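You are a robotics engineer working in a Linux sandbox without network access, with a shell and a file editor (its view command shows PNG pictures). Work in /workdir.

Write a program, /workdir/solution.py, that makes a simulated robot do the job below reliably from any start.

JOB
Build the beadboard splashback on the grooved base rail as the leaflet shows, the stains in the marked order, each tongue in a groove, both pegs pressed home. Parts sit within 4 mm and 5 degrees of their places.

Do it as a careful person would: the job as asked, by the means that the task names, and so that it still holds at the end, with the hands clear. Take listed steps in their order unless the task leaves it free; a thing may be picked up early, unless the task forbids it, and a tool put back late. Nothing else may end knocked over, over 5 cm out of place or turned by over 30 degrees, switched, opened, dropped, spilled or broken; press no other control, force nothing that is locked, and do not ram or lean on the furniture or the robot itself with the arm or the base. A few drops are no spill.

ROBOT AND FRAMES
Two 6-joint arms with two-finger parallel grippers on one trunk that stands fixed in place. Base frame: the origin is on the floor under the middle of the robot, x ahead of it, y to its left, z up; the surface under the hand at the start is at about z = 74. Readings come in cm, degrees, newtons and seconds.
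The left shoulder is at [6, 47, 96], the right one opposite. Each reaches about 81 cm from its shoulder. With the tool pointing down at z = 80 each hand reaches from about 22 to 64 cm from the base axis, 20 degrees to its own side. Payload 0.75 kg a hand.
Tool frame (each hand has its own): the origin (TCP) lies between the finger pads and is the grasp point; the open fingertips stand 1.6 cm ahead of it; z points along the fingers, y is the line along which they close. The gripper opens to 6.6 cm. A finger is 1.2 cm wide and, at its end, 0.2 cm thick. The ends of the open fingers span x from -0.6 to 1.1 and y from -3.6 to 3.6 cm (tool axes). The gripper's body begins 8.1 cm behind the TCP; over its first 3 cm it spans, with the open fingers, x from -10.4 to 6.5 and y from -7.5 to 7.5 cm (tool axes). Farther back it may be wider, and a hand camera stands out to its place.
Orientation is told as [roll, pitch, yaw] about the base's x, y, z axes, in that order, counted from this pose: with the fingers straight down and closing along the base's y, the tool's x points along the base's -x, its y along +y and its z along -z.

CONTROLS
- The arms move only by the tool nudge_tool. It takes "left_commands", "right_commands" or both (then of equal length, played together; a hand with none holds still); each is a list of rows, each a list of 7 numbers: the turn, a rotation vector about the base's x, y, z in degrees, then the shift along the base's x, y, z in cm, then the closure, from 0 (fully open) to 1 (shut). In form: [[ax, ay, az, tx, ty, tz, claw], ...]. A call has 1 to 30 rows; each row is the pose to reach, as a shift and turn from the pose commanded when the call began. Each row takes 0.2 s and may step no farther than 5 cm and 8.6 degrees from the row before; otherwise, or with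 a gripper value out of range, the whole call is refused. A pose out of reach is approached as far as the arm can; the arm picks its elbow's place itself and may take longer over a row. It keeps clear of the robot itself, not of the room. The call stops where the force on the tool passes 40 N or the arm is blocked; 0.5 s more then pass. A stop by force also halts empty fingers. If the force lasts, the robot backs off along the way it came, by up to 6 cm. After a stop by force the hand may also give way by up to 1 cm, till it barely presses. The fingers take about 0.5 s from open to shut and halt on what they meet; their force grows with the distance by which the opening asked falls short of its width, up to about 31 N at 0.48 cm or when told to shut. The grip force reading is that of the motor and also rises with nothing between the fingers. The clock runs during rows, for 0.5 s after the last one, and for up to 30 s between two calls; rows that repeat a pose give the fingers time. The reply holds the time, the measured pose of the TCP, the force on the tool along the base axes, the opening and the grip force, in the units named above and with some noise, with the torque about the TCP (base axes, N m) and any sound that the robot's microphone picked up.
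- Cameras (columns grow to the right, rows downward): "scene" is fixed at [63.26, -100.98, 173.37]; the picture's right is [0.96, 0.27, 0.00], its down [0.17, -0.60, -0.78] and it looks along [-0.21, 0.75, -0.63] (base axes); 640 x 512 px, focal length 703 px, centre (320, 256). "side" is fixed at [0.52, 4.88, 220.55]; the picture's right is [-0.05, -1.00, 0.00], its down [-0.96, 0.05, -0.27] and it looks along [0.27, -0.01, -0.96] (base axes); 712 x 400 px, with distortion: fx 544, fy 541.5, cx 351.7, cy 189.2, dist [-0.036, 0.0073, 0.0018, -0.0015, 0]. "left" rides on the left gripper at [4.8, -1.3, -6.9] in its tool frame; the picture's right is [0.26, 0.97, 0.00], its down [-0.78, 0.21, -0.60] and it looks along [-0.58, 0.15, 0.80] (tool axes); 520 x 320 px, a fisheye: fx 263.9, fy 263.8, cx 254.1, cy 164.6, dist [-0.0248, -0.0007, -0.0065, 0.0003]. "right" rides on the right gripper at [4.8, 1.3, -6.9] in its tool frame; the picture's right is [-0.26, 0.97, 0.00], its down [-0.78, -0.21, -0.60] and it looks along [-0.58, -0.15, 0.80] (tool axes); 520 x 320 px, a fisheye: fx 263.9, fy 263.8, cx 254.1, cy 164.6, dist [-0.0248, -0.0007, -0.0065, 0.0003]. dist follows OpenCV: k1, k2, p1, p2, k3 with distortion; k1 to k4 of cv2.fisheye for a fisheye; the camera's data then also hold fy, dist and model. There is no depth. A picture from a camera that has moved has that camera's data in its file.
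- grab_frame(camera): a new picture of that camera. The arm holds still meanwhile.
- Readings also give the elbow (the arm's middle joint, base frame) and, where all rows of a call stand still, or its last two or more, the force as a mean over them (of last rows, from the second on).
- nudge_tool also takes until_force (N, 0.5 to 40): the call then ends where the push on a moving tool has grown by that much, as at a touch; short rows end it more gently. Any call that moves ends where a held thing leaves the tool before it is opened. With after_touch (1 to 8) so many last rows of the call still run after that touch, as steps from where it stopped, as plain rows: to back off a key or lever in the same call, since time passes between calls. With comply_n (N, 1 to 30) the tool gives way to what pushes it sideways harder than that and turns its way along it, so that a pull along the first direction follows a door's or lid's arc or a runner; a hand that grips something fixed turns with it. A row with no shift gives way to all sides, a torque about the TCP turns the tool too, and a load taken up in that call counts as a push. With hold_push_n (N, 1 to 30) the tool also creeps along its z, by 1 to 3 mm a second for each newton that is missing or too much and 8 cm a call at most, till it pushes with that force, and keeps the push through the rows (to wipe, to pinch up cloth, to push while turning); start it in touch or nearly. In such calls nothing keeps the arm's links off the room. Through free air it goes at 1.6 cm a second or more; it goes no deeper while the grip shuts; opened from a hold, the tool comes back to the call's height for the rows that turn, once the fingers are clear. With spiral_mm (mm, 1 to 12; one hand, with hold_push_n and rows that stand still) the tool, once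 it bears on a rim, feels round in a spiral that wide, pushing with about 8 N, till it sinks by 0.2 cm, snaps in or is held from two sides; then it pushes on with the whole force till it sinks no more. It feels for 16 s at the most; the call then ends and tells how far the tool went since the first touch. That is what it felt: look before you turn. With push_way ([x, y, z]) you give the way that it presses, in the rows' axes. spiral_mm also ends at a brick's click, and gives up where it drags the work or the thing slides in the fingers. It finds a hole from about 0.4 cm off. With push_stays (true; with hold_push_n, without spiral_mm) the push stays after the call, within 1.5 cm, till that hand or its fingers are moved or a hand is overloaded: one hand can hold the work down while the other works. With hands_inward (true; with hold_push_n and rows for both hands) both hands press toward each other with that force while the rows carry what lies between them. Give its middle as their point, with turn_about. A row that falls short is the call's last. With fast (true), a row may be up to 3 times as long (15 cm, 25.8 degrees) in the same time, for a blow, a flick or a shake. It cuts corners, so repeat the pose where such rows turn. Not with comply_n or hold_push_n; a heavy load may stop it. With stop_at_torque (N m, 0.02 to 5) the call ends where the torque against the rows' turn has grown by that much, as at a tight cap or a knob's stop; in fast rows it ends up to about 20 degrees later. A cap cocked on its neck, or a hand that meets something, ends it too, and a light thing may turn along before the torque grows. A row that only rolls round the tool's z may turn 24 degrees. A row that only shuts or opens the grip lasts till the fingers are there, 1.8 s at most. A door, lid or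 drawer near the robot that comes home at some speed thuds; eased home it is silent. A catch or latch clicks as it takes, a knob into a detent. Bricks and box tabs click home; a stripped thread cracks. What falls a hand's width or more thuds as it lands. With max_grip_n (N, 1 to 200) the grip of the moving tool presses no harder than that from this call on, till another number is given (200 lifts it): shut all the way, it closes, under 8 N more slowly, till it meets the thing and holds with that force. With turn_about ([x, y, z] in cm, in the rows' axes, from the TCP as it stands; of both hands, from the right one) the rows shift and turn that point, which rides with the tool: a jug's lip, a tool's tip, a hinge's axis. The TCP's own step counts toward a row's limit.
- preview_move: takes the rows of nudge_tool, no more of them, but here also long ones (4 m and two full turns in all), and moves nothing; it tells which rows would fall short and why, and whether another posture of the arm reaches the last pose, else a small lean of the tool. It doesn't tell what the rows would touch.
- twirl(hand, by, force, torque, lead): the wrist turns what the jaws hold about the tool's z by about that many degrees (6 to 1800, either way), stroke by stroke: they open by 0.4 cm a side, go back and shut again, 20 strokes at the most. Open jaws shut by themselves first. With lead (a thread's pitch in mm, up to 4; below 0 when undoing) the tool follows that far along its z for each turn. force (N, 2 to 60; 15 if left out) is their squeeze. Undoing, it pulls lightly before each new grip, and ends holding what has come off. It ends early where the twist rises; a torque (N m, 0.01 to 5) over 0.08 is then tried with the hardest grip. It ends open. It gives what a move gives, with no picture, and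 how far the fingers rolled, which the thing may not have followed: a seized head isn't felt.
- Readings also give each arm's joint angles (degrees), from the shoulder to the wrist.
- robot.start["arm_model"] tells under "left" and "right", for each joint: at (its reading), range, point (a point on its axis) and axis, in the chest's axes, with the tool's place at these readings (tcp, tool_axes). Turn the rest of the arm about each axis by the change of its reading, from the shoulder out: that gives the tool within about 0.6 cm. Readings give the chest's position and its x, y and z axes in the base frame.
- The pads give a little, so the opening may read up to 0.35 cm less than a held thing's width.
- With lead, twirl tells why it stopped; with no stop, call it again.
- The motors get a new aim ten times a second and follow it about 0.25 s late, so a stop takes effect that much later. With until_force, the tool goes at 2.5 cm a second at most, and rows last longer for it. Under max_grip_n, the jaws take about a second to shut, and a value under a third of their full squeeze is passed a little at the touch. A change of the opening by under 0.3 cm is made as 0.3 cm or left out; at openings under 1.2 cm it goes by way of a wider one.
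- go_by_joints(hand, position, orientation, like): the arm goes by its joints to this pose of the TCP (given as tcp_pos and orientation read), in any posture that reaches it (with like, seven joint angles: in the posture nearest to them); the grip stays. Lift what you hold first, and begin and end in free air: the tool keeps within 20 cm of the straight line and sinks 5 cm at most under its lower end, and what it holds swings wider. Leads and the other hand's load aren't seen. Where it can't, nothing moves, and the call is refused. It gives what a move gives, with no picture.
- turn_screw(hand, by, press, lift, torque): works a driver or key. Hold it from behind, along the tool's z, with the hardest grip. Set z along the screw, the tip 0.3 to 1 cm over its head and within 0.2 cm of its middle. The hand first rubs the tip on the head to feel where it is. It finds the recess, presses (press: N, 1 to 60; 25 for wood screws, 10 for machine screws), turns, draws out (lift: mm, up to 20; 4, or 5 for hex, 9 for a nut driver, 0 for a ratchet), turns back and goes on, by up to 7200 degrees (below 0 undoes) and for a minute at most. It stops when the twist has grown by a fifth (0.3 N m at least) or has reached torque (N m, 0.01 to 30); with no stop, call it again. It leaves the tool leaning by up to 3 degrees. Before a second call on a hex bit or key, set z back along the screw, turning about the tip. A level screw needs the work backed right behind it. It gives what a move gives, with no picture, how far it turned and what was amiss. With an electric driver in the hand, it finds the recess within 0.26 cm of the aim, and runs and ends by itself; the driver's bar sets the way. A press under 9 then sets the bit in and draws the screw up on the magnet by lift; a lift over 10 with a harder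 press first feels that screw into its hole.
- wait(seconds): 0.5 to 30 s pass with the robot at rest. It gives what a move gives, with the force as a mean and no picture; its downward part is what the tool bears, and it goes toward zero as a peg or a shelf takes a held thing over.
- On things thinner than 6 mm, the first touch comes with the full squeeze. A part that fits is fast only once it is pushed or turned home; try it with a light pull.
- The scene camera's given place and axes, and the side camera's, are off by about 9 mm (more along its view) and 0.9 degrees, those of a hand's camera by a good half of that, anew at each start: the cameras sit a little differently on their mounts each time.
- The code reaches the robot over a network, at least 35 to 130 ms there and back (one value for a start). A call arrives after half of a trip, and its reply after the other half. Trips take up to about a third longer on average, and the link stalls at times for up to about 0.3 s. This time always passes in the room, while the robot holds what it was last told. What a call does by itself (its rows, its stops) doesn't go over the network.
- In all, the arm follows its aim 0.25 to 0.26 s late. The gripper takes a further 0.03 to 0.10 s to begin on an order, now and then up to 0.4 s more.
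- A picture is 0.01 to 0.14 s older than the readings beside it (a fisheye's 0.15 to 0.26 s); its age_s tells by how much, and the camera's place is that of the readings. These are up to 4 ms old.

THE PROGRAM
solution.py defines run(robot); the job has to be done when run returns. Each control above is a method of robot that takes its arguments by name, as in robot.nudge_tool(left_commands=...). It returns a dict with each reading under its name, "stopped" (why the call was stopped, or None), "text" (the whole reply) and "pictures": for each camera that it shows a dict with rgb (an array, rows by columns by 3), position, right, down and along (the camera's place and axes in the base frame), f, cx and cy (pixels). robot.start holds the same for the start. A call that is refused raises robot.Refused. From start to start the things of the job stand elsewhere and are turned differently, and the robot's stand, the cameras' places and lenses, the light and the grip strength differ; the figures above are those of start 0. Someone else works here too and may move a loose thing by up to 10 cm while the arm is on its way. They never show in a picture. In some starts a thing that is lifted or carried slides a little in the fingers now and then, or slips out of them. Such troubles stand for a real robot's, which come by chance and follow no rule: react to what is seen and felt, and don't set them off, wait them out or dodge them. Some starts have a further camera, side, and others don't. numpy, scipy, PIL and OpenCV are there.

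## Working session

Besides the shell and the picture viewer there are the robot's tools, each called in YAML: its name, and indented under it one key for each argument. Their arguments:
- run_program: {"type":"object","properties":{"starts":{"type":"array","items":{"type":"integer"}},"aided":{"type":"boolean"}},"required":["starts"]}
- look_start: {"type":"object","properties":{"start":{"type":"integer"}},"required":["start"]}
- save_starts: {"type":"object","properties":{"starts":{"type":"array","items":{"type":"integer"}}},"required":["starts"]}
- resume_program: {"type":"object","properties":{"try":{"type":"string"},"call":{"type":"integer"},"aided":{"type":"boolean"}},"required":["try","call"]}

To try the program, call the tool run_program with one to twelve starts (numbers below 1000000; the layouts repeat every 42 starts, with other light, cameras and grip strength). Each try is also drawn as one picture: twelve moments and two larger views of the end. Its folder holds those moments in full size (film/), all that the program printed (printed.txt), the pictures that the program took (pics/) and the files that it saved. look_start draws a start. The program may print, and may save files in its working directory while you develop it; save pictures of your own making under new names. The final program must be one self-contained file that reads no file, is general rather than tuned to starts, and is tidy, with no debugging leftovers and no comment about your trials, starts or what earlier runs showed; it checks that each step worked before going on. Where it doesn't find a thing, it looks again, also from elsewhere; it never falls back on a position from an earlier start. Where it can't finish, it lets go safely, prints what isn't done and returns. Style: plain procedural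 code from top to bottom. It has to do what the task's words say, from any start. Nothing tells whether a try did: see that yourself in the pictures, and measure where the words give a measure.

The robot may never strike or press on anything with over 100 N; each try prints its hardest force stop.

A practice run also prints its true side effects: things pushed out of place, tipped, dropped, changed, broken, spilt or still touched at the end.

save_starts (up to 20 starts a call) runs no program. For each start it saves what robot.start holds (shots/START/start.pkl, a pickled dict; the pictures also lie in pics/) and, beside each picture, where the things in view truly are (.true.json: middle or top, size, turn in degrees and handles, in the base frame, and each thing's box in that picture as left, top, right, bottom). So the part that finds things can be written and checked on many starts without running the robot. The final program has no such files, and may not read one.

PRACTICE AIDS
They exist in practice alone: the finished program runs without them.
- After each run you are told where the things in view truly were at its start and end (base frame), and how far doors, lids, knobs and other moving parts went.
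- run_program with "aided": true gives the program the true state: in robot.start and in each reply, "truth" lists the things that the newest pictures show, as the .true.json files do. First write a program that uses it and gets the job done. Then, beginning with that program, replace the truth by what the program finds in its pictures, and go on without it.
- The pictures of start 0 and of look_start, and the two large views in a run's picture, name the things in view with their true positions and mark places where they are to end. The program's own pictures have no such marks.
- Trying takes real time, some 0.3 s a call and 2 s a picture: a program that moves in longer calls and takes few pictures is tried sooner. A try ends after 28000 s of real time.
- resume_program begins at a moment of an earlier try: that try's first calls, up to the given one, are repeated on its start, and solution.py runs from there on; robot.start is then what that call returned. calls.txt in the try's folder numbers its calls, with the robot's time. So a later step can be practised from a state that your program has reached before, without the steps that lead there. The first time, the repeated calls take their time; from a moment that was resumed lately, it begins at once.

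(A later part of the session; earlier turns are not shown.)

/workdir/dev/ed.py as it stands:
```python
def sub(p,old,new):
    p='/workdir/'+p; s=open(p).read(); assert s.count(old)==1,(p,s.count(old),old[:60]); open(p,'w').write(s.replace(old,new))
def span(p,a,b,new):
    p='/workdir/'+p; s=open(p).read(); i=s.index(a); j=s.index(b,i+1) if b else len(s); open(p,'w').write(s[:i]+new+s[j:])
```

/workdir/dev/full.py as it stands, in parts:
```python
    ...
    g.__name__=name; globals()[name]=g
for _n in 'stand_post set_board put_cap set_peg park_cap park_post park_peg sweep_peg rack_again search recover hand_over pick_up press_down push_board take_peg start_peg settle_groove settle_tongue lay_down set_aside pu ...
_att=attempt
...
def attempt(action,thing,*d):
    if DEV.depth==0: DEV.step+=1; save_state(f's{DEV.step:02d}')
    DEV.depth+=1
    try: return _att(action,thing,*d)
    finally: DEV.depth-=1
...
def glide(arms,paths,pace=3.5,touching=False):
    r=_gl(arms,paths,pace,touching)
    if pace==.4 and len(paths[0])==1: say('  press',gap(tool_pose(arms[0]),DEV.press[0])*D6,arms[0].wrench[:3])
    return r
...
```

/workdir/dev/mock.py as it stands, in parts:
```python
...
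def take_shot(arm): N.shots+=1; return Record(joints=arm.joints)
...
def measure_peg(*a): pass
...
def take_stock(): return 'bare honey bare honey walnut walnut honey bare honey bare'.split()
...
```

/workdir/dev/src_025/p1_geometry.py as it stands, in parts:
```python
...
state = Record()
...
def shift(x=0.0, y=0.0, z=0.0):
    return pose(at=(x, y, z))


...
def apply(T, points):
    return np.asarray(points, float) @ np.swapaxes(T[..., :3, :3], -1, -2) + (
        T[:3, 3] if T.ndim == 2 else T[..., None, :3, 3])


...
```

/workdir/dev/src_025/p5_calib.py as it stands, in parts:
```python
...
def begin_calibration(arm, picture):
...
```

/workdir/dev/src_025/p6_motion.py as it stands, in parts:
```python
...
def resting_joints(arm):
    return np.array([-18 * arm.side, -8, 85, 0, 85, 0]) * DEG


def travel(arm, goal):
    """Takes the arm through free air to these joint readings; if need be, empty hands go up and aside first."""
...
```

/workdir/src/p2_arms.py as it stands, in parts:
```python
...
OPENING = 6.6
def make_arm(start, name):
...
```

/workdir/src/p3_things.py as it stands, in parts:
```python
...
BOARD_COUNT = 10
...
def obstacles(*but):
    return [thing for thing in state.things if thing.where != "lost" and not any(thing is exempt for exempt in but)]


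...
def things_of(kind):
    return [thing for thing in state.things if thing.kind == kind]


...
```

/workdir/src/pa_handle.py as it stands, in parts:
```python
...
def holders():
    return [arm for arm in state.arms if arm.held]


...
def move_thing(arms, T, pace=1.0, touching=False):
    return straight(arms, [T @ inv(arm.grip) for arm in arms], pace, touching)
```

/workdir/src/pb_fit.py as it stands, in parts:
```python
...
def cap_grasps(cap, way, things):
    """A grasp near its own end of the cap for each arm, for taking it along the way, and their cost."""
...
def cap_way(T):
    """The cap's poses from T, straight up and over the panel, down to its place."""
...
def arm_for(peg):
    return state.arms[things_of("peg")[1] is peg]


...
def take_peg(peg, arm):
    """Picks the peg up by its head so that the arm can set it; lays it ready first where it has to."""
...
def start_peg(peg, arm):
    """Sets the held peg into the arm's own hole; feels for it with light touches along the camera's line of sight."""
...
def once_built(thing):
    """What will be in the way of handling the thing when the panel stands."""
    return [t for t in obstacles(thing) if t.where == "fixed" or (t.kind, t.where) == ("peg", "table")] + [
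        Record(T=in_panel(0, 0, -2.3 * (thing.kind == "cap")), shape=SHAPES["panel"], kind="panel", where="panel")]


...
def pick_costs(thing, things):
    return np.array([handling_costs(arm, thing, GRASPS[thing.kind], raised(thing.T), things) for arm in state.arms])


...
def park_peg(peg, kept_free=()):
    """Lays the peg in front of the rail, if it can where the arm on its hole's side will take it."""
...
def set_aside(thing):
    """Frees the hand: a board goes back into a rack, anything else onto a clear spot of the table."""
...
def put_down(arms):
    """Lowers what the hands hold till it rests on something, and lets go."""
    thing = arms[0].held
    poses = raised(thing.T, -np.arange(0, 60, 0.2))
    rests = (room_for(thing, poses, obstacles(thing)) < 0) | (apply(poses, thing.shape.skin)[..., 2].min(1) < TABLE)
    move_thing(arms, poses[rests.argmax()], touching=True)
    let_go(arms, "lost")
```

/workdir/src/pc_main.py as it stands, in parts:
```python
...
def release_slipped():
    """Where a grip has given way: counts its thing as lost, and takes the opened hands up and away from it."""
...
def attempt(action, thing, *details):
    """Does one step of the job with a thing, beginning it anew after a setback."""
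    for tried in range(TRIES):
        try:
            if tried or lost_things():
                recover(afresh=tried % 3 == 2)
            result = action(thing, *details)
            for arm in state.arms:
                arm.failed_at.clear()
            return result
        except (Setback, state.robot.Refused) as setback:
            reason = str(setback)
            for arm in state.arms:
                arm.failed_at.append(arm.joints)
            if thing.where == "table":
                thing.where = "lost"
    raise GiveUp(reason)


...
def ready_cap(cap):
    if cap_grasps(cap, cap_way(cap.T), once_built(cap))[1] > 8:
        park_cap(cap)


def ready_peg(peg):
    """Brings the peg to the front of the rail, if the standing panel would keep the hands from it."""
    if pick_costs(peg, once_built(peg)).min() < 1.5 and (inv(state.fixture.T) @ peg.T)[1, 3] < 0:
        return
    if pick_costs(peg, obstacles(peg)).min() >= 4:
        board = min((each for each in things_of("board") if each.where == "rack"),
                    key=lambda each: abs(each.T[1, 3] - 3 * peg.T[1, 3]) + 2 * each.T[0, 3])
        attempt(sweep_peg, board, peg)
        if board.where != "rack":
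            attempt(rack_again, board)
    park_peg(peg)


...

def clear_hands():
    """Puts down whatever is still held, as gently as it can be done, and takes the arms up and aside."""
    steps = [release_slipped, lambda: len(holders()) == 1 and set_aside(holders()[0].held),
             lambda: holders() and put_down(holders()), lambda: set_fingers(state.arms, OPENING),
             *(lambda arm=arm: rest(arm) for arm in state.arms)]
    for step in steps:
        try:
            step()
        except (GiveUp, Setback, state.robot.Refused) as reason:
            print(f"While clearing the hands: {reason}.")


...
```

```bash
cd /workdir; cat > /tmp/e1.py <<'EOF'
exec(open('/workdir/dev/ed.py').read())
sub('src/pc_main.py','''    if cap_grasps(cap, cap_way(cap.T), once_built(cap))[1] > 8:''','''    """Brings the cap to the front of the rail, if the standing panel would keep the hands from it."""
    if cap.where == "hand" or cap_grasps(cap, cap_way(cap.T), once_built(cap))[1] > 8:''')
sub('src/pc_main.py','''    if pick_costs(peg, once_built(peg)).min() < 1.5 and (inv(state.fixture.T) @ peg.T)[1, 3] < 0:
        return
    if pick_costs(peg, obstacles(peg)).min() >= 4:
''','''    lying = peg.where == "table"
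    if lying and pick_costs(peg, once_built(peg)).min() < 1.5 and (inv(state.fixture.T) @ peg.T)[1, 3] < 0:
        return
    if lying and pick_costs(peg, obstacles(peg)).min() >= 4:
''')
sub('src/pc_main.py','''        except (Setback, state.robot.Refused) as setback:
            reason''','''        except (Setback, ValueError, state.robot.Refused) as setback:
            reason''')
span('src/pc_main.py','def clear_hands():',None,'''def free_hands():
    """Puts down whatever is still held: in a proper place if that can be done, else straight below."""
    try:
        release_slipped()
        if len(holders()) == 1:
            set_aside(holders()[0].held)
    finally:
        if holders():
            put_down(holders())


def as_far_as_possible(action, *details):
    """Does something, and returns what kept it from being finished, if anything did."""
    try:
        action(*details)
    except Exception as reason:
        return str(reason) or type(reason).__name__
    return None


def run(robot):
    state.robot = robot
    state.things = []
    state.arms = [make_arm(robot.start, name) for name in ("left", "right")]
    for arm in state.arms:
        begin_calibration(arm, robot.start["pictures"][arm.name])
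    open_steps = ["left post", *(f"board {n + 1}" for n in range(BOARD_COUNT)), "right post", "cap", "left peg", "right peg"]
    reason = as_far_as_possible(build, open_steps)
    print(f"Not done: {', '.join(open_steps)} ({reason})." if reason else "The splashback is built.")
    as_far_as_possible(free_hands)
    as_far_as_possible(set_fingers, state.arms, OPENING)
    for arm in state.arms:
        if as_far_as_possible(rest, arm):
            print(f"The {arm.name} arm could not be taken aside.")
''')
sub('dev/full.py',"for _n in 'stand_post","for _n in 'build free_hands stand_post")
EOF
python3 /tmp/e1.py
cat > dev/expA.py <<'EOF'
class _Done(Exception): pass
def _trial(peg):
    global let_go
    arm=arm_for(peg)
    if peg.where=='table': take_peg(peg,arm)
    lg=let_go
    def f(*a): raise _Done()
    let_go=f
    try: start_peg(peg,arm)
    except _Done: pass
    finally: let_go=lg
    say('TRIAL',arm.name,apply(inv(state.fixture.T),peg.T[:3,3]),truth_near(peg))
    move_thing([arm],shift(z=4)@peg.T,.5,touching=True)
    measure_peg(arm,take_shot(arm))
    travel(arm,resting_joints(arm))
    park_peg(peg)
_fo2=follow
def follow(arms,way,*a):
    r=_fo2(arms,way,*a)
    if arms[0].held.kind=='peg': say('  truth',truth_near(arms[0].held))
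    return r
_insp2=inspect
def inspect(t,g,s):
    r=_insp2(t,g,s)
    if t.kind=='peg': say('  truth',truth_near(t))
    return r
def build(open_steps):
    marks=take_stock(); cap=things_of('cap')[0]
    state.things.sort(key=lambda thing:-thing.T[1,3])
    attempt(ready_cap,cap)
    for peg in things_of('peg'): attempt(ready_peg,peg)
    attempt(stand_post,things_of('tongued post')[0],-1)
    attempt(stand_post,things_of('grooved post')[0],1)
    attempt(put_cap,cap)
    for rep in range(3):
        for peg in things_of('peg'): attempt(_trial,peg)
    for peg in things_of('peg'): attempt(set_peg,peg)
logged('build')
EOF
cat > /tmp/mockA.py <<'EOF'
import sys
src=open('/workdir/dev/mock.py').read()
a,b=src.split("if __name__=='__main__':")
exec(a)
def say(*a): pass
def truth_near(t): return None
def logged(n): pass
exec(open('/workdir/dev/expA.py').read())
exec('if 1:'+b)
EOF
export OMP_NUM_THREADS=1; (python3 /tmp/mockA.py 20 3 & python3 /tmp/mockA.py 24 41; wait); dev/mk.sh dev/full.py dev/expA.py; cat runs/025_start94/printed.txt | head -5; grep -n "truth" dev/hooks.py | head -3
```

```text
24 (10, 5) OK SW l sw[-20.   8.] RA parkG l parkG r|P l r l|P l r|C lr parkG l !None! parkG l l parkG parkG r !None! parkG r r parkG l parkG r parkG l parkG r parkG|G l|G r 352 86 60s 192
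41 (0, 10) OK parkC parkP l parkP r l parkG l|P l r l|P l r|C lr l parkG r parkG l parkG r parkG l parkG r parkG|G l|G r 308 76 63s 208
20 (10, 10) FAIL [0] the hands cannot bring the cap to its place parkG l|P l r l|P l r|C parkC l !the hands cannot bring the cap to its place!|C parkC l !the hands cannot bring the cap to its place!|C parkC l !the hands cannot bring the cap to its place!|C parkC l !the hands cannot bring the cap to its place!|C parkC l !the hands cannot bring the cap to its place!|C parkC l !the hands cannot  175 38 148s 186
3 (0, 0) OK SW l sw[-13.   8.] RA parkG l parkG l|P r l|P l r|C lr l parkG r parkG l parkG r parkG l parkG r parkG|G l|G r 304 76 43s 191
The splashback is built.
['234s the board does not go in', '314s the board does not go in', '381s the board does not go in', '460s the board does not go in', '540s the board does not go in', '2073s the peg is no longer where it was']
5:DEV=Record(n=0,t=0,truth={},calls=0,fits=[],quiet=False)
13:        if 'truth' in r: DEV.tr=r['truth']
23:def truth_pose(x):
```

```bash
cd /workdir; export OMP_NUM_THREADS=1; (timeout 400 python3 /tmp/mockA.py 2 6 7 & timeout 400 python3 /tmp/mockA.py 8 5 12; wait) | cut -c1-260
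```

```text
8 (5, 5) OK SW l r l sw[-11.   8.] RA r l parkG l SW r l sw[-1.  7.] sw[-9.  6.] RA r parkG l|P l r l|P l r|C lr l parkG r parkG l parkG r parkG l parkG r parkG|G l|G r 407 98 62s 188
5 (5, 5) OK parkG l SW r sw[23.  6.] RA parkG r|P l r l|P l r|C lr l parkG parkG r r parkG l parkG r parkG l parkG r parkG|G l|G r 317 80 66s 195
12 (5, 10) OK |P l r l|P l r|C lr parkG l l parkG r parkG l parkG r parkG l parkG r parkG|G l|G r 278 70 54s 195
2 (10, -10) FAIL [0] the hands cannot bring the cap to its place parkC r SW r sw[9. 7.] sw[17.  7.] RA parkG r SW r sw[ 0. -7.] RA parkG r|P r l|P r l r|C parkC r !the hands cannot bring the cap to its place!|C parkC r !the hands cannot bring the cap to its pl
6 (0, 0) OK parkC parkP l parkP r l parkG r|P r l|P l r|C lr parkG l l parkG r parkG l parkG r parkG l parkG r parkG|G l|G r 307 76 63s 208
7 (5, 5) OK parkC l parkG l|P l r l|P l r|C lr l parkG r parkG l parkG r parkG l parkG r parkG|G l|G r 282 72 57s 208
```

run_program:
  starts: [66,3,48,83,5,7,12]
  aided: true

```text
start 66: the program ran to its end; ended at 640 s after 275 calls; force stops 0; side effects: none; picture: runs/026_start66/film.png
truly, at the start (base frame, cm): bare pine board middle [56.6, 38.1, 82.5], turned -90.0 degrees; honey pine board middle [39.8, -30.5, 82.5], turned -90.0 degrees; bare pine board middle [62.2, -30.5, 82.5], turned -90.0 degrees; honey pine board middle [39.8, 40.5, 82.5], turned -90.0 degrees; walnut pine board middle [51.0, 40.5, 82.5], turned -90.0 degrees; walnut pine board middle [56.6, -32.9, 82.5], turned -90.0 degrees; honey pine board middle [45.4, -32.9, 82.5], turned -90.0 degrees; bare pine board middle [45.4, 38.1, 82.5], turned -90.0 degrees; honey pine board middle [62.2, 40.5, 82.5], turned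 -90.0 degrees; bare pine board middle [51.0, -30.5, 82.5], turned -90.0 degrees; tongued post middle [36.7, 21.1, 75.3], turned -180.0 degrees; grooved post middle [36.7, -15.1, 75.3], turned -14.0 degrees; cap rail middle [46.9, 5.6, 75.1], turned -94.0 degrees; locking peg middle [67.0, 16.1, 74.8], turned -107.0 degrees; locking peg middle [53.3, -12.9, 74.8], turned 177.0 degrees
truly, at the end (base frame, cm): bare pine board middle [56.6, 38.1, 82.5], turned -90.0 degrees; honey pine board middle [39.8, -30.5, 82.5], turned -90.0 degrees; bare pine board middle [62.2, -30.5, 82.5], turned -90.0 degrees; honey pine board middle [39.8, 40.4, 82.5], turned -90.0 degrees; walnut pine board middle [51.0, 40.5, 82.5], turned -90.0 degrees; walnut pine board middle [56.6, -32.9, 82.5], turned -90.0 degrees; honey pine board middle [45.4, -32.9, 82.5], turned -90.0 degrees; bare pine board middle [45.4, 38.1, 82.5], turned -90.0 degrees; honey pine board middle [62.2, 40.5, 82.5], turned -90.0 degrees; bare pine board middle [51.0, -30.5, 82.5], turned -90.0 degrees; tongued post middle [59.5, 27.6, 83.8], turned -91.0 degrees; grooved post middle [59.5, -19.9, 83.8], turned -90.0 degrees; cap rail middle [59.5, 3.9, 92.7], turned -90.0 degrees; locking peg middle [42.6, 25.8, 74.8], turned -19.0 degrees; locking peg middle [40.7, -22.3, 74.8], turned 8.0 degrees
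Not done: left post, board 1, board 2, board 3, board 4, board 5, board 6, board 7, board 8, board 9, board 10, right post, cap, left peg, right peg ('types.SimpleNamespace' object has no attribute 'press').
['420s the fingers missed the grooved post', '441s the fingers missed the grooved post', "627s 'types.SimpleNamespace' object has no attribute 'press'"]

start 3: the program ran to its end; ended at 608 s after 243 calls; force stops 0; side effects: none; picture: runs/026_start3/film.png
truly, at the start (base frame, cm): bare pine board middle [46.6, 33.1, 82.5], turned -90.0 degrees; honey pine board middle [29.8, -35.5, 82.5], turned -90.0 degrees; bare pine board middle [52.2, -35.5, 82.5], turned -90.0 degrees; honey pine board middle [29.8, 35.5, 82.5], turned -90.0 degrees; walnut pine board middle [41.0, 35.5, 82.5], turned -90.0 degrees; walnut pine board middle [46.6, -37.9, 82.5], turned -90.0 degrees; honey pine board middle [35.4, -37.9, 82.5], turned -90.0 degrees; bare pine board middle [35.4, 33.1, 82.5], turned -90.0 degrees; honey pine board middle [52.2, 35.5, 82.5], turned -90.0 degrees; bare pine board middle [41.0, -35.5, 82.5], turned -90.0 degrees; tongued post middle [28.9, 17.2, 75.3], turned 169.0 degrees; grooved post middle [28.5, -18.0, 75.3], turned 6.0 degrees; cap rail middle [36.9, 0.2, 75.1], turned -88.0 degrees; locking peg middle [43.7, -3.7, 74.8], turned 0.0 degrees; locking peg middle [56.9, 4.5, 74.8], turned -141.0 degrees
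truly, at the end (base frame, cm): bare pine board middle [46.6, 33.1, 82.5], turned -90.0 degrees; honey pine board middle [29.8, -35.5, 82.5], turned -90.0 degrees; bare pine board middle [52.2, -35.5, 82.5], turned -90.0 degrees; honey pine board middle [29.8, 35.5, 82.5], turned -89.0 degrees; walnut pine board middle [41.0, 35.5, 82.5], turned -90.0 degrees; walnut pine board middle [46.6, -37.9, 82.5], turned -90.0 degrees; honey pine board middle [35.4, -37.9, 82.5], turned -90.0 degrees; bare pine board middle [35.4, 33.1, 82.5], turned -90.0 degrees; honey pine board middle [52.2, 35.5, 82.5], turned -90.0 degrees; bare pine board middle [41.0, -35.5, 82.5], turned -90.0 degrees; tongued post middle [49.5, 22.7, 83.8], turned -91.0 degrees; grooved post middle [49.5, -24.9, 83.8], turned -89.0 degrees; cap rail middle [49.5, -1.0, 92.7], turned -90.0 degrees; locking peg middle [31.8, -9.5, 74.8], turned -23.0 degrees; locking peg middle [30.3, 7.2, 74.8], turned 123.0 degrees
Not done: left post, board 1, board 2, board 3, board 4, board 5, board 6, board 7, board 8, board 9, board 10, right post, cap, left peg, right peg ('types.SimpleNamespace' object has no attribute 'press').
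['444s the grooved post slipped out of the fingers', "593s 'types.SimpleNamespace' object has no attribute 'press'"]

start 48: the program ran to its end; ended at 436 s after 190 calls; force stops 0; side effects: none; picture: runs/026_start48/film.png
truly, at the start (base frame, cm): bare pine board middle [46.6, 33.1, 82.5], turned -90.0 degrees; honey pine board middle [29.8, -35.5, 82.5], turned -90.0 degrees; bare pine board middle [52.2, -35.5, 82.5], turned -90.0 degrees; honey pine board middle [29.8, 35.5, 82.5], turned -90.0 degrees; walnut pine board middle [41.0, 35.5, 82.5], turned -90.0 degrees; walnut pine board middle [46.6, -37.9, 82.5], turned -90.0 degrees; honey pine board middle [35.4, -37.9, 82.5], turned -90.0 degrees; bare pine board middle [35.4, 33.1, 82.5], turned -90.0 degrees; honey pine board middle [52.2, 35.5, 82.5], turned -90.0 degrees; bare pine board middle [41.0, -35.5, 82.5], turned -90.0 degrees; tongued post middle [32.9, 12.3, 75.3], turned -153.0 degrees; grooved post middle [31.9, -20.9, 75.3], turned 15.0 degrees; cap rail middle [60.6, 12.7, 75.1], turned 81.0 degrees; locking peg middle [40.5, 24.9, 74.8], turned -129.0 degrees; locking peg middle [61.8, -20.4, 74.8], turned -160.0 degrees
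truly, at the end (base frame, cm): bare pine board middle [46.6, 33.1, 82.5], turned -90.0 degrees; honey pine board middle [29.8, -35.5, 82.5], turned -90.0 degrees; bare pine board middle [52.2, -35.5, 82.5], turned -90.0 degrees; honey pine board middle [29.8, 35.5, 82.5], turned -90.0 degrees; walnut pine board middle [41.0, 35.5, 82.5], turned -90.0 degrees; walnut pine board middle [46.6, -37.9, 82.5], turned -90.0 degrees; honey pine board middle [35.4, -37.9, 82.5], turned -90.0 degrees; bare pine board middle [35.4, 33.1, 82.5], turned -90.0 degrees; honey pine board middle [52.2, 35.5, 82.5], turned -90.0 degrees; bare pine board middle [41.0, -35.5, 82.5], turned -90.0 degrees; tongued post middle [49.5, 22.7, 83.8], turned -89.0 degrees; grooved post middle [49.5, -24.8, 83.8], turned -90.0 degrees; cap rail middle [49.6, -0.9, 92.7], turned 90.0 degrees; locking peg middle [32.6, 25.0, 74.8], turned -142.0 degrees; locking peg middle [28.8, -27.5, 74.8], turned 152.0 degrees
Not done: left post, board 1, board 2, board 3, board 4, board 5, board 6, board 7, board 8, board 9, board 10, right post, cap, left peg, right peg ('types.SimpleNamespace' object has no attribute 'press').
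["422s 'types.SimpleNamespace' object has no attribute 'press'"]

start 83: the program ran to its end; ended at 484 s after 201 calls; force stops 0; side effects: none; picture: runs/026_start83/film.png
truly, at the start (base frame, cm): bare pine board middle [46.6, 43.1, 82.5], turned -90.0 degrees; honey pine board middle [29.8, -25.5, 82.5], turned -90.0 degrees; bare pine board middle [52.2, -25.5, 82.5], turned -90.0 degrees; honey pine board middle [29.8, 45.5, 82.5], turned -90.0 degrees; walnut pine board middle [41.0, 45.5, 82.5], turned -90.0 degrees; walnut pine board middle [46.6, -27.9, 82.5], turned -90.0 degrees; honey pine board middle [35.4, -27.9, 82.5], turned -90.0 degrees; bare pine board middle [35.4, 43.1, 82.5], turned -90.0 degrees; honey pine board middle [52.2, 45.5, 82.5], turned -90.0 degrees; bare pine board middle [41.0, -25.5, 82.5], turned -90.0 degrees; tongued post middle [31.5, 27.9, 75.3], turned -153.0 degrees; grooved post middle [35.4, -8.9, 75.3], turned -12.0 degrees; cap rail middle [61.6, 22.2, 75.1], turned 86.0 degrees; locking peg middle [41.2, 33.8, 74.8], turned 120.0 degrees; locking peg middle [54.6, 17.5, 74.8], turned 17.0 degrees
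truly, at the end (base frame, cm): bare pine board middle [46.6, 43.1, 82.5], turned -90.0 degrees; honey pine board middle [29.8, -25.5, 82.5], turned -90.0 degrees; bare pine board middle [52.2, -25.5, 82.5], turned -90.0 degrees; honey pine board middle [29.8, 45.5, 82.5], turned -90.0 degrees; walnut pine board middle [41.0, 45.5, 82.5], turned -90.0 degrees; walnut pine board middle [46.6, -27.9, 82.5], turned -90.0 degrees; honey pine board middle [35.4, -27.9, 82.5], turned -90.0 degrees; bare pine board middle [35.4, 43.1, 82.5], turned -90.0 degrees; honey pine board middle [52.2, 45.5, 82.5], turned -90.0 degrees; bare pine board middle [41.0, -25.5, 82.5], turned -90.0 degrees; tongued post middle [49.5, 32.7, 83.8], turned -90.0 degrees; grooved post middle [49.5, -14.9, 83.8], turned -89.0 degrees; cap rail middle [49.5, 9.0, 92.7], turned 90.0 degrees; locking peg middle [41.2, 33.8, 74.8], turned 120.0 degrees; locking peg middle [24.6, 0.8, 74.8], turned -147.0 degrees
Not done: left post, board 1, board 2, board 3, board 4, board 5, board 6, board 7, board 8, board 9, board 10, right post, cap, left peg, right peg ('types.SimpleNamespace' object has no attribute 'press').
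["472s 'types.SimpleNamespace' object has no attribute 'press'"]

start 5: the program ran to its end; ended at 827 s after 443 calls; force stops 0; side effects: none; picture: runs/026_start5/film.png
truly, at the start (base frame, cm): bare pine board middle [51.6, 38.1, 82.5], turned -90.0 degrees; honey pine board middle [34.8, -30.5, 82.5], turned -90.0 degrees; bare pine board middle [57.2, -30.5, 82.5], turned -90.0 degrees; honey pine board middle [34.8, 40.5, 82.5], turned -90.0 degrees; walnut pine board middle [46.0, 40.5, 82.5], turned -90.0 degrees; walnut pine board middle [51.6, -32.9, 82.5], turned -90.0 degrees; honey pine board middle [40.4, -32.9, 82.5], turned -90.0 degrees; bare pine board middle [40.4, 38.1, 82.5], turned -90.0 degrees; honey pine board middle [57.2, 40.5, 82.5], turned -90.0 degrees; bare pine board middle [46.0, -30.5, 82.5], turned -90.0 degrees; tongued post middle [31.7, 22.6, 75.3], turned -171.0 degrees; grooved post middle [32.8, -10.2, 75.3], turned -3.0 degrees; cap rail middle [41.4, 5.9, 75.1], turned -94.0 degrees; locking peg middle [62.3, 13.6, 74.8], turned -26.0 degrees; locking peg middle [60.0, -22.1, 74.8], turned -1.0 degrees
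truly, at the end (base frame, cm): bare pine board middle [51.6, 38.1, 82.5], turned -90.0 degrees; honey pine board middle [34.8, -30.5, 82.5], turned -90.0 degrees; bare pine board middle [57.2, -30.5, 82.5], turned -90.0 degrees; honey pine board middle [34.8, 40.5, 82.5], turned -90.0 degrees; walnut pine board middle [46.0, 40.5, 82.5], turned -90.0 degrees; walnut pine board middle [51.6, -32.9, 82.5], turned -90.0 degrees; honey pine board middle [40.4, -32.9, 82.5], turned -90.0 degrees; bare pine board middle [40.4, 38.1, 82.5], turned -90.0 degrees; honey pine board middle [57.2, 40.5, 82.5], turned -90.0 degrees; bare pine board middle [46.0, -30.5, 82.5], turned -90.0 degrees; tongued post middle [55.8, 27.6, 86.4], turned -90.0 degrees; grooved post middle [54.5, -19.9, 83.8], turned -91.0 degrees; cap rail middle [54.4, 3.8, 92.8], turned -90.0 degrees; locking peg middle [35.8, 26.4, 74.8], turned 177.0 degrees; locking peg middle [30.3, -22.6, 74.8], turned 60.0 degrees
Not done: left post, board 1, board 2, board 3, board 4, board 5, board 6, board 7, board 8, board 9, board 10, right post, cap, left peg, right peg ('types.SimpleNamespace' object has no attribute 'press').
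['258s the tongued post does not go in', '407s the tongued post does not go in', '407s the tongued post cannot be brought in as it is held', '499s the tongued post does not go in', '595s the tongued post does not go in', '595s the tongued post cannot be brought in as it is held', "815s 'types.SimpleNamespace' object has no attribute 'press'"]

start 7: the program ran to its end; ended at 360 s after 152 calls; force stops 0; side effects: none; picture: runs/026_start7/film.png
truly, at the start (base frame, cm): bare pine board middle [51.6, 38.1, 82.5], turned -90.0 degrees; honey pine board middle [34.8, -30.5, 82.5], turned -90.0 degrees; bare pine board middle [57.2, -30.5, 82.5], turned -90.0 degrees; honey pine board middle [34.8, 40.5, 82.5], turned -90.0 degrees; walnut pine board middle [46.0, 40.5, 82.5], turned -90.0 degrees; walnut pine board middle [51.6, -32.9, 82.5], turned -90.0 degrees; honey pine board middle [40.4, -32.9, 82.5], turned -90.0 degrees; bare pine board middle [40.4, 38.1, 82.5], turned -90.0 degrees; honey pine board middle [57.2, 40.5, 82.5], turned -90.0 degrees; bare pine board middle [46.0, -30.5, 82.5], turned -90.0 degrees; tongued post middle [31.8, 23.0, 75.3], turned 177.0 degrees; grooved post middle [31.0, -14.1, 75.3], turned -7.0 degrees; cap rail middle [43.6, 6.1, 75.1], turned -88.0 degrees; locking peg middle [63.6, 17.4, 74.8], turned 144.0 degrees; locking peg middle [36.5, -16.7, 74.8], turned 159.0 degrees
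truly, at the end (base frame, cm): bare pine board middle [51.6, 38.1, 82.5], turned -90.0 degrees; honey pine board middle [34.8, -30.5, 82.5], turned -90.0 degrees; bare pine board middle [57.2, -30.5, 82.5], turned -90.0 degrees; honey pine board middle [34.8, 40.5, 82.5], turned -90.0 degrees; walnut pine board middle [46.0, 40.5, 82.5], turned -90.0 degrees; walnut pine board middle [51.6, -32.9, 82.5], turned -90.0 degrees; honey pine board middle [40.4, -32.9, 82.5], turned -90.0 degrees; bare pine board middle [40.4, 38.1, 82.5], turned -90.0 degrees; honey pine board middle [57.2, 40.5, 82.5], turned -90.0 degrees; bare pine board middle [46.0, -30.5, 82.5], turned -90.0 degrees; tongued post middle [54.5, 27.7, 83.8], turned -90.0 degrees; grooved post middle [54.5, -19.9, 83.8], turned -90.0 degrees; cap rail middle [54.5, 4.1, 92.7], turned -90.0 degrees; locking peg middle [34.8, 14.1, 74.8], turned -153.0 degrees; locking peg middle [36.5, -16.7, 74.8], turned 159.0 degrees
Not done: left post, board 1, board 2, board 3, board 4, board 5, board 6, board 7, board 8, board 9, board 10, right post, cap, left peg, right peg ('types.SimpleNamespace' object has no attribute 'press').
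["344s 'types.SimpleNamespace' object has no attribute 'press'"]

start 12: the program ran to its end; ended at 373 s after 162 calls; force stops 0; side effects: none; picture: runs/026_start12/film.png
truly, at the start (base frame, cm): bare pine board middle [51.6, 43.1, 82.5], turned -90.0 degrees; honey pine board middle [34.8, -25.5, 82.5], turned -90.0 degrees; bare pine board middle [57.2, -25.5, 82.5], turned -90.0 degrees; honey pine board middle [34.8, 45.5, 82.5], turned -90.0 degrees; walnut pine board middle [46.0, 45.5, 82.5], turned -90.0 degrees; walnut pine board middle [51.6, -27.9, 82.5], turned -90.0 degrees; honey pine board middle [40.4, -27.9, 82.5], turned -90.0 degrees; bare pine board middle [40.4, 43.1, 82.5], turned -90.0 degrees; honey pine board middle [57.2, 45.5, 82.5], turned -90.0 degrees; bare pine board middle [46.0, -25.5, 82.5], turned -90.0 degrees; tongued post middle [31.1, 28.8, 75.3], turned 175.0 degrees; grooved post middle [33.5, -7.1, 75.3], turned 0.0 degrees; cap rail middle [41.0, 7.9, 75.1], turned -87.0 degrees; locking peg middle [48.3, 11.5, 74.8], turned 137.0 degrees; locking peg middle [28.9, -5.3, 74.8], turned 158.0 degrees
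truly, at the end (base frame, cm): bare pine board middle [51.6, 43.1, 82.5], turned -90.0 degrees; honey pine board middle [34.8, -25.5, 82.5], turned -90.0 degrees; bare pine board middle [57.2, -25.5, 82.5], turned -90.0 degrees; honey pine board middle [34.8, 45.5, 82.5], turned -90.0 degrees; walnut pine board middle [46.0, 45.5, 82.5], turned -90.0 degrees; walnut pine board middle [51.6, -27.9, 82.5], turned -90.0 degrees; honey pine board middle [40.4, -27.9, 82.5], turned -90.0 degrees; bare pine board middle [40.4, 43.1, 82.5], turned -90.0 degrees; honey pine board middle [57.2, 45.5, 82.5], turned -90.0 degrees; bare pine board middle [46.0, -25.5, 82.5], turned -90.0 degrees; tongued post middle [54.5, 32.7, 83.8], turned -91.0 degrees; grooved post middle [54.5, -15.0, 83.8], turned -90.0 degrees; cap rail middle [54.5, 9.0, 92.7], turned -90.0 degrees; locking peg middle [48.3, 11.5, 74.8], turned 137.0 degrees; locking peg middle [28.9, -5.3, 74.8], turned 158.0 degrees
Not done: left post, board 1, board 2, board 3, board 4, board 5, board 6, board 7, board 8, board 9, board 10, right post, cap, left peg, right peg ('types.SimpleNamespace' object has no attribute 'press').
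['216s the grooved post slipped out of the fingers', "362s 'types.SimpleNamespace' object has no attribute 'press'"]
```

```bash
cd /workdir; python3 - <<'EOF'
exec(open('/workdir/dev/ed.py').read())
sub('dev/full.py',"if pace==.4 and len(paths[0])==1: say(","if __import__('sys')._getframe(1).f_code.co_name=='press_down': say(")
EOF
grep -n "stand_post" runs/026_start5/log.txt | head; sed -n '/> stand_post/,$p' runs/026_start5/log.txt | cut -c1-190 | head -120
```

```text
42:[147s c62] > stand_post tongued post@[-18.6 -22.6   1.3] -1
89:[258s c130]   !! stand_post Setback the tongued post does not go in ['stand_post:1678', 'lower_in:1608']
91:[270s c132] > stand_post tongued post@[-23.6  -0.6  14.3] -1
146:[407s c213]   !! stand_post Setback the tongued post does not go in ['stand_post:1678', 'lower_in:1608']
152:[420s c214] > stand_post tongued post@[-23.9  -0.   15.7] -1
187:[499s c272]   !! stand_post Setback the tongued post does not go in ['stand_post:1678', 'lower_in:1608']
189:[505s c273] > stand_post tongued post@[-23.8  -0.5  15.5] -1
220:[595s c334]   !! stand_post Setback the tongued post does not go in ['stand_post:1678', 'lower_in:1608']
226:[613s c336] > stand_post tongued post@[-23.9  -0.5  15.8] -1
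256:[702s c382] > stand_post grooved post@[ 14.1 -21.7   1.3] 1
[147s c62] > stand_post tongued post@[-18.6 -22.6   1.3] -1
[153s c63] > pick_up left tongued post@[-18.6 -22.6   1.3] .
[158s c66] fit tongued post table [21] 0.72 L70 [ 0.03 -0.01 -0.05  0.    0.02 -0.  ]
[158s c66] fit tongued post table [22] 0.72 L70 [ 0.03 -0.01 -0.05  0.    0.01 -0.  ]
[163s c69]   shut [ 0.03  0.13 -0.07  0.05 -0.15  0.33] [3.97]
[184s c77] fit tongued post hand [23, 24] 0.53 L159 [ 0.07 -0.1  -0.13 -1.55 -0.37  0.26]
[184s c77] fit tongued post hand [25, 26] 0.52 L159 [ 0.07 -0.11 -0.15 -1.42 -0.35  0.23]
[184s c77] fit tongued post hand [27, 28] 0.45 L159 [ 0.07 -0.07  0.37 -2.05 -0.33  0.3 ]
[190s c80]   follow False [ 0.25 -0.12  3.44 -0.2  -1.13 -0.2 ] [-1.4 -0.6  9.7]
[190s c81] fit tongued post hand [29] 0.50 L83 [-0.03 -0.16  0.06  0.18  0.17  0.02]
[190s c81] fit tongued post hand [30] 0.49 L89 [ 0.01 -0.21  0.2   0.06 -0.22  0.19]
[190s c81] fit tongued post hand [31] 0.51 L86 [-0.   -0.2   0.11  0.36 -0.06  0.14]
[196s c86] fit tongued post hand [32, 33] 0.59 L159 [-0.17  0.24 -0.14  1.19  0.45 -0.61]
[196s c86] fit tongued post hand [34, 35] 0.59 L159 [-0.17  0.24 -0.15  1.27  0.48 -0.6 ]
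[196s c86] fit tongued post hand [36, 37] 0.60 L158 [-0.17  0.24 -0.15  1.27  0.47 -0.59]
[204s c90]   follow False [ 0.7  -0.33  2.35 -0.59 -3.04 -0.48] [-4.9  2.5 16.8]
[204s c91] fit tongued post hand [38] 0.47 L78 [-0.07 -0.25  0.37 -3.38  1.03 -0.42]
[204s c91] fit tongued post hand [39] 0.50 L78 [-0.02 -0.21  0.4  -6.73  0.31 -0.09]
[204s c91] fit tongued post hand [40] 0.51 L79 [-0.02 -0.22  0.4  -7.19  0.14 -0.01]
[210s c96] fit tongued post hand [41, 42] 0.60 L160 [ 0.13  0.21 -0.18  2.34 -1.27  0.8 ]
[210s c96] fit tongued post hand [43, 44] 0.62 L159 [ 0.12  0.23 -0.2   2.66 -1.12  0.81]
[210s c96] fit tongued post hand [45, 46] 0.62 L159 [ 0.12  0.23 -0.2   2.66 -1.14  0.83]
[216s c99]   follow False [ 0.19 -0.07  3.47 -0.23 -1.01 -0.37] [-2.3  0.7  8.7]
[216s c100] fit tongued post hand [47] 0.47 L86 [-0.02 -0.08 -0.   -1.04  0.28 -0.04]
[216s c100] fit tongued post hand [48] 0.49 L87 [-0.   -0.1  -0.18 -1.57  0.07  0.05]
[216s c100] fit tongued post hand [49] 0.47 L87 [-0.01 -0.09 -0.21 -1.54  0.1   0.04]
[222s c105] fit tongued post hand [50, 51] 0.64 L164 [-0.    0.   -0.01 -0.33 -0.21  0.14]
[222s c105] fit tongued post hand [52, 53] 0.64 L164 [-0.    0.   -0.01 -0.32 -0.19  0.13]
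[222s c105] fit tongued post hand [54, 55] 0.64 L164 [-0.    0.   -0.01 -0.33 -0.2   0.14]
[230s c109]   follow False [ 0.68 -0.28  2.39 -0.41 -3.26 -0.24] [-6.7  3.2 19. ]
[230s c110] fit tongued post hand [56] 0.42 L71 [-0.02 -0.32 -0.04 -2.93  0.42 -0.07]
[230s c110] fit tongued post hand [57] 0.44 L76 [ 0.02 -0.28  0.75 -5.72 -0.24  0.2 ]
[230s c110] fit tongued post hand [58] 0.44 L74 [ 0.02 -0.26  0.95 -6.11 -0.31  0.22]
[235s c115] fit tongued post hand [59, 60] 0.60 L153 [-0.03  0.36  0.04  4.05 -0.17 -0.18]
[235s c115] fit tongued post hand [61, 62] 0.61 L154 [-0.04  0.38  0.02  4.42  0.   -0.16]
[235s c115] fit tongued post hand [63, 64] 0.62 L154 [-0.05  0.39  0.02  4.44  0.01 -0.15]
[242s c118]   follow False [ 0.29  0.05  3.35 -0.26 -1.14  0.13] [ 0.  -0.4  8.1]
[242s c119] fit tongued post hand [65] 0.46 L86 [-0.    0.02  0.38 -0.62  0.11  0.04]
[242s c119] fit tongued post hand [66] 0.44 L87 [ 0.01  0.02  0.39 -0.97 -0.06  0.11]
[242s c119] fit tongued post hand [67] 0.44 L87 [ 0.01  0.01  0.4  -0.97 -0.09  0.12]
[247s c124] fit tongued post hand [68, 69] 0.57 L164 [ 0.06 -0.06 -0.29 -0.24 -0.46  0.3 ]
[247s c124] fit tongued post hand [70, 71] 0.62 L163 [ 0.07 -0.06 -0.65 -0.28 -0.48  0.24]
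[247s c124] fit tongued post hand [72, 73] 0.63 L164 [ 0.07 -0.06 -0.65 -0.25 -0.48  0.24]
[255s c128]   follow False [ 0.86 -0.14  2.4  -0.57 -3.3   0.04] [-1.4  1.8 16.9]
[255s c129] fit tongued post hand [74] 0.53 L68 [-0.06 -0.32 -0.13 -3.93  0.96 -0.3 ]
[255s c129] fit tongued post hand [75] 0.58 L70 [-0.02 -0.34 -0.13 -6.02  0.24 -0.02]
[255s c129] fit tongued post hand [76] 0.58 L70 [-0.01 -0.35 -0.12 -6.25  0.1   0.04]
[258s c130]   !! stand_post Setback the tongued post does not go in ['stand_post:1678', 'lower_in:1608']
[258s c130] > recover
[270s c132] > stand_post tongued post@[-23.6  -0.6  14.3] -1
[270s c132] > hand_over left . .
[280s c135] fit tongued post hand [77] 0.81 L67 [ 0.03  0.26  0.3   6.25 -0.42  0.12]
[288s c138] fit tongued post hand [78] 0.70 L84 [-0.07  0.22  0.02  0.92  0.86 -0.52]
[288s c138] fit tongued post hand [79] 0.64 L80 [-0.06  0.22  0.39  0.86  0.79 -0.46]
[288s c138] fit tongued post hand [80] 0.93 L77 [-0.07  0.25 -2.09  0.79  0.66 -0.71]
[294s c141]   shut [-0.23  0.14 -0.08 -0.06 -0.1  -0.05] [2.55]
[302s c144] > hand_over right . .
[306s c146] fit tongued post hand [81] 0.63 L85 [ 0.14  0.02 -0.1   0.46  2.15  0.39]
[306s c146] fit tongued post hand [82] 0.62 L70 [ 0.13  0.01 -0.14  0.68  2.22  0.21]
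[306s c146] fit tongued post hand [83] 0.61 L71 [ 0.11  0.01 -0.13  0.56  2.38  0.2 ]
[313s c149] fit tongued post hand [84] 0.68 L59 [-0.28  0.05  0.22 -0.21 -0.86 -0.24]
[313s c149] fit tongued post hand [85] 0.70 L47 [-0.37  0.   -1.37  0.11 -2.21  0.28]
[313s c149] fit tongued post hand [86] 0.78 L45 [-0.4   0.01 -1.95 -0.16 -0.82  0.04]
[318s c152]   shut [-0.1   0.01 -0.23  0.62  0.33 -0.01] [2.49]
[341s c161] fit tongued post hand [87, 88] 0.60 L186 [-0.1   0.07  0.22  0.51 -1.78  0.08]
[341s c161] fit tongued post hand [89, 90] 0.61 L184 [-0.1   0.06  0.22  0.43 -1.92  0.02]
[341s c161] fit tongued post hand [91, 92] 0.60 L184 [-0.1   0.06  0.23  0.44 -1.91  0.  ]
[348s c165]   follow False [ 0.83 -0.87  2.5  -1.91 -2.17  0.05] [ 4.2  0.5 20.1]
[348s c166] fit tongued post hand [93] 0.63 L112 [-0.5  -0.09  0.13 -0.59  5.55  0.51]
[348s c166] fit tongued post hand [94] 0.74 L111 [-0.51 -0.11  0.13 -0.66  5.99  0.6 ]
[348s c166] fit tongued post hand [95] 0.72 L111 [-0.52 -0.12  0.13 -0.72  6.21  0.64]
[354s c171] fit tongued post hand [96, 97] 0.72 L188 [ 0.51  0.09  0.02  0.36 -5.86 -0.09]
[354s c171] fit tongued post hand [98, 99] 0.72 L187 [ 0.51  0.09  0.02  0.31 -6.01 -0.01]
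[354s c171] fit tongued post hand [100, 101] 0.71 L187 [ 0.51  0.09  0.02  0.3  -6.04 -0.01]
[362s c175]   follow False [ 0.64 -0.73  2.44 -1.89 -2.13  0.53] [ 0.5  1.6 19.7]
[362s c176] fit tongued post hand [102] 0.64 L109 [-0.41 -0.1   0.17 -0.62  4.17  1.02]
[362s c176] fit tongued post hand [103] 0.64 L109 [-0.41 -0.08  0.19 -0.45  4.29  0.91]
[362s c176] fit tongued post hand [104] 0.64 L109 [-0.42 -0.08  0.19 -0.44  4.3   0.9 ]
[368s c181] fit tongued post hand [105, 106] 0.71 L181 [ 0.29 -0.05 -0.01 -0.3  -3.29  0.4 ]
[368s c181] fit tongued post hand [107, 108] 0.71 L180 [ 0.29 -0.05 -0.   -0.32 -3.33  0.4 ]
[368s c181] fit tongued post hand [109, 110] 0.70 L181 [ 0.29 -0.06  0.02 -0.42 -3.41  0.31]
[373s c184]   follow False [ 0.06 -0.36  3.36 -0.63 -0.43 -0.04] [-0.4  0.1  8.8]
[373s c185] fit tongued post hand [111] 0.82 L105 [-0.02 -0.14  0.11 -0.89  0.96  1.1 ]
[378s c190] fit tongued post hand [112, 113] 0.64 L179 [ 0.1  -0.09  0.1  -0.33 -0.51  0.47]
[378s c190] fit tongued post hand [114, 115] 0.64 L179 [ 0.1  -0.09  0.11 -0.33 -0.51  0.45]
[378s c190] fit tongued post hand [116, 117] 0.64 L179 [ 0.1  -0.1   0.1  -0.36 -0.54  0.49]
[384s c193]   follow False [ 0.18 -0.72  3.59 -0.97 -0.83  0.01] [ 1.3 -0.8 11.3]
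[384s c194] fit tongued post hand [118] 0.76 L117 [-0.34 -0.1  -0.06 -0.6   3.66  1.07]
[384s c194] fit tongued post hand [119] 0.76 L117 [-0.35 -0.08 -0.07 -0.44  3.79  1.01]
[384s c194] fit tongued post hand [120] 0.77 L117 [-0.35 -0.08 -0.07 -0.42  3.81  1.  ]
[388s c199] fit tongued post hand [121, 122] 0.52 L175 [-0.    0.05 -0.01  0.36  0.27 -0.41]
[388s c199] fit tongued post hand [123, 124] 0.54 L176 [ 0.01  0.03 -0.02 -0.19 -0.11 -0.19]
[388s c199] fit tongued post hand [125, 126] 0.51 L176 [ 0.    0.04 -0.02  0.27  0.21 -0.4 ]
[394s c202]   follow False [ 0.15 -0.38  3.56 -1.27 -0.46  0.02] [ 0.8  0.3 12.6]
[394s c203] fit tongued post hand [127] 0.74 L113 [-0.21 -0.05  0.07 -0.31  2.17  0.51]
[394s c203] fit tongued post hand [128] 0.73 L113 [-0.23 -0.04  0.07 -0.16  2.31  0.43]
[394s c203] fit tongued post hand [129] 0.73 L113 [-0.23 -0.03  0.08 -0.13  2.33  0.4 ]
[399s c208] fit tongued post hand [130, 131] 0.55 L176 [ 0.02  0.07  0.03  0.38  0.1  -0.4 ]
[399s c208] fit tongued post hand [132, 133] 0.54 L176 [ 0.02  0.07  0.03  0.39  0.1  -0.43]
[399s c208] fit tongued post hand [134, 135] 0.54 L176 [ 0.02  0.07  0.03  0.39  0.1  -0.43]
[404s c211]   follow False [ 0.36 -0.27  3.45 -0.94 -0.54  0.51] [-3.2  0.   9.7]
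[404s c212] fit tongued post hand [136] 0.76 L114 [-0.08 -0.15  0.01 -0.94  1.13  1.29]
[404s c212] fit tongued post hand [137] 0.76 L113 [-0.08 -0.14  0.01 -0.87  1.18  1.21]
[404s c212] fit tongued post hand [138] 0.74 L121 [-0.08 -0.14  0.16 -0.85  1.15  1.2 ]
[407s c213]   !! stand_post Setback the tongued post does not go in ['stand_post:1678', 'lower_in:1608']
[407s c213] > recover
[407s c213] > set_aside tongued post@[-24.   -0.2  15.2]
[407s c213] > lay_down tongued post@[-24.   -0.2  15.2] . .
[407s c213]   !! lay_down Setback the tongued post cannot be brought in as it is held ['lay_down:1958', 'fetch:1553']
[407s c213] > recover
[420s c214] > stand_post tongued post@[-23.9  -0.   15.7] -1
[427s c218] fit tongued post hand [139, 140] 0.57 L171 [ 0.03  0.04  0.22  0.29 -0.35 -0.07]
[427s c218] fit tongued post hand [141, 142] 0.57 L174 [ 0.03  0.04  0.22  0.32 -0.31 -0.12]
[427s c218] fit tongued post hand [143, 144] 0.57 L172 [ 0.03  0.04  0.23  0.32 -0.31 -0.11]
[433s c221]   follow False [ 0.21 -0.37  3.81 -1.34 -0.54  0.11] [ 2.5  0.5 12.9]
[433s c222] fit tongued post hand [145] 0.68 L121 [-0.18 -0.06 -0.01 -0.42  2.24  0.83]
[433s c222] fit tongued post hand [146] 0.66 L124 [-0.16 -0.06  0.4  -0.14  2.47  0.74]
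[433s c222] fit tongued post hand [147] 0.66 L124 [-0.15 -0.07  0.42 -0.19  2.47  0.8 ]
[437s c227] fit tongued post hand [148, 149] 0.53 L171 [-0.02  0.17 -0.19  1.07 -0.11 -0.98]
[437s c227] fit tongued post hand [150, 151] 0.53 L172 [-0.02  0.17 -0.19  1.07 -0.12 -0.99]
```

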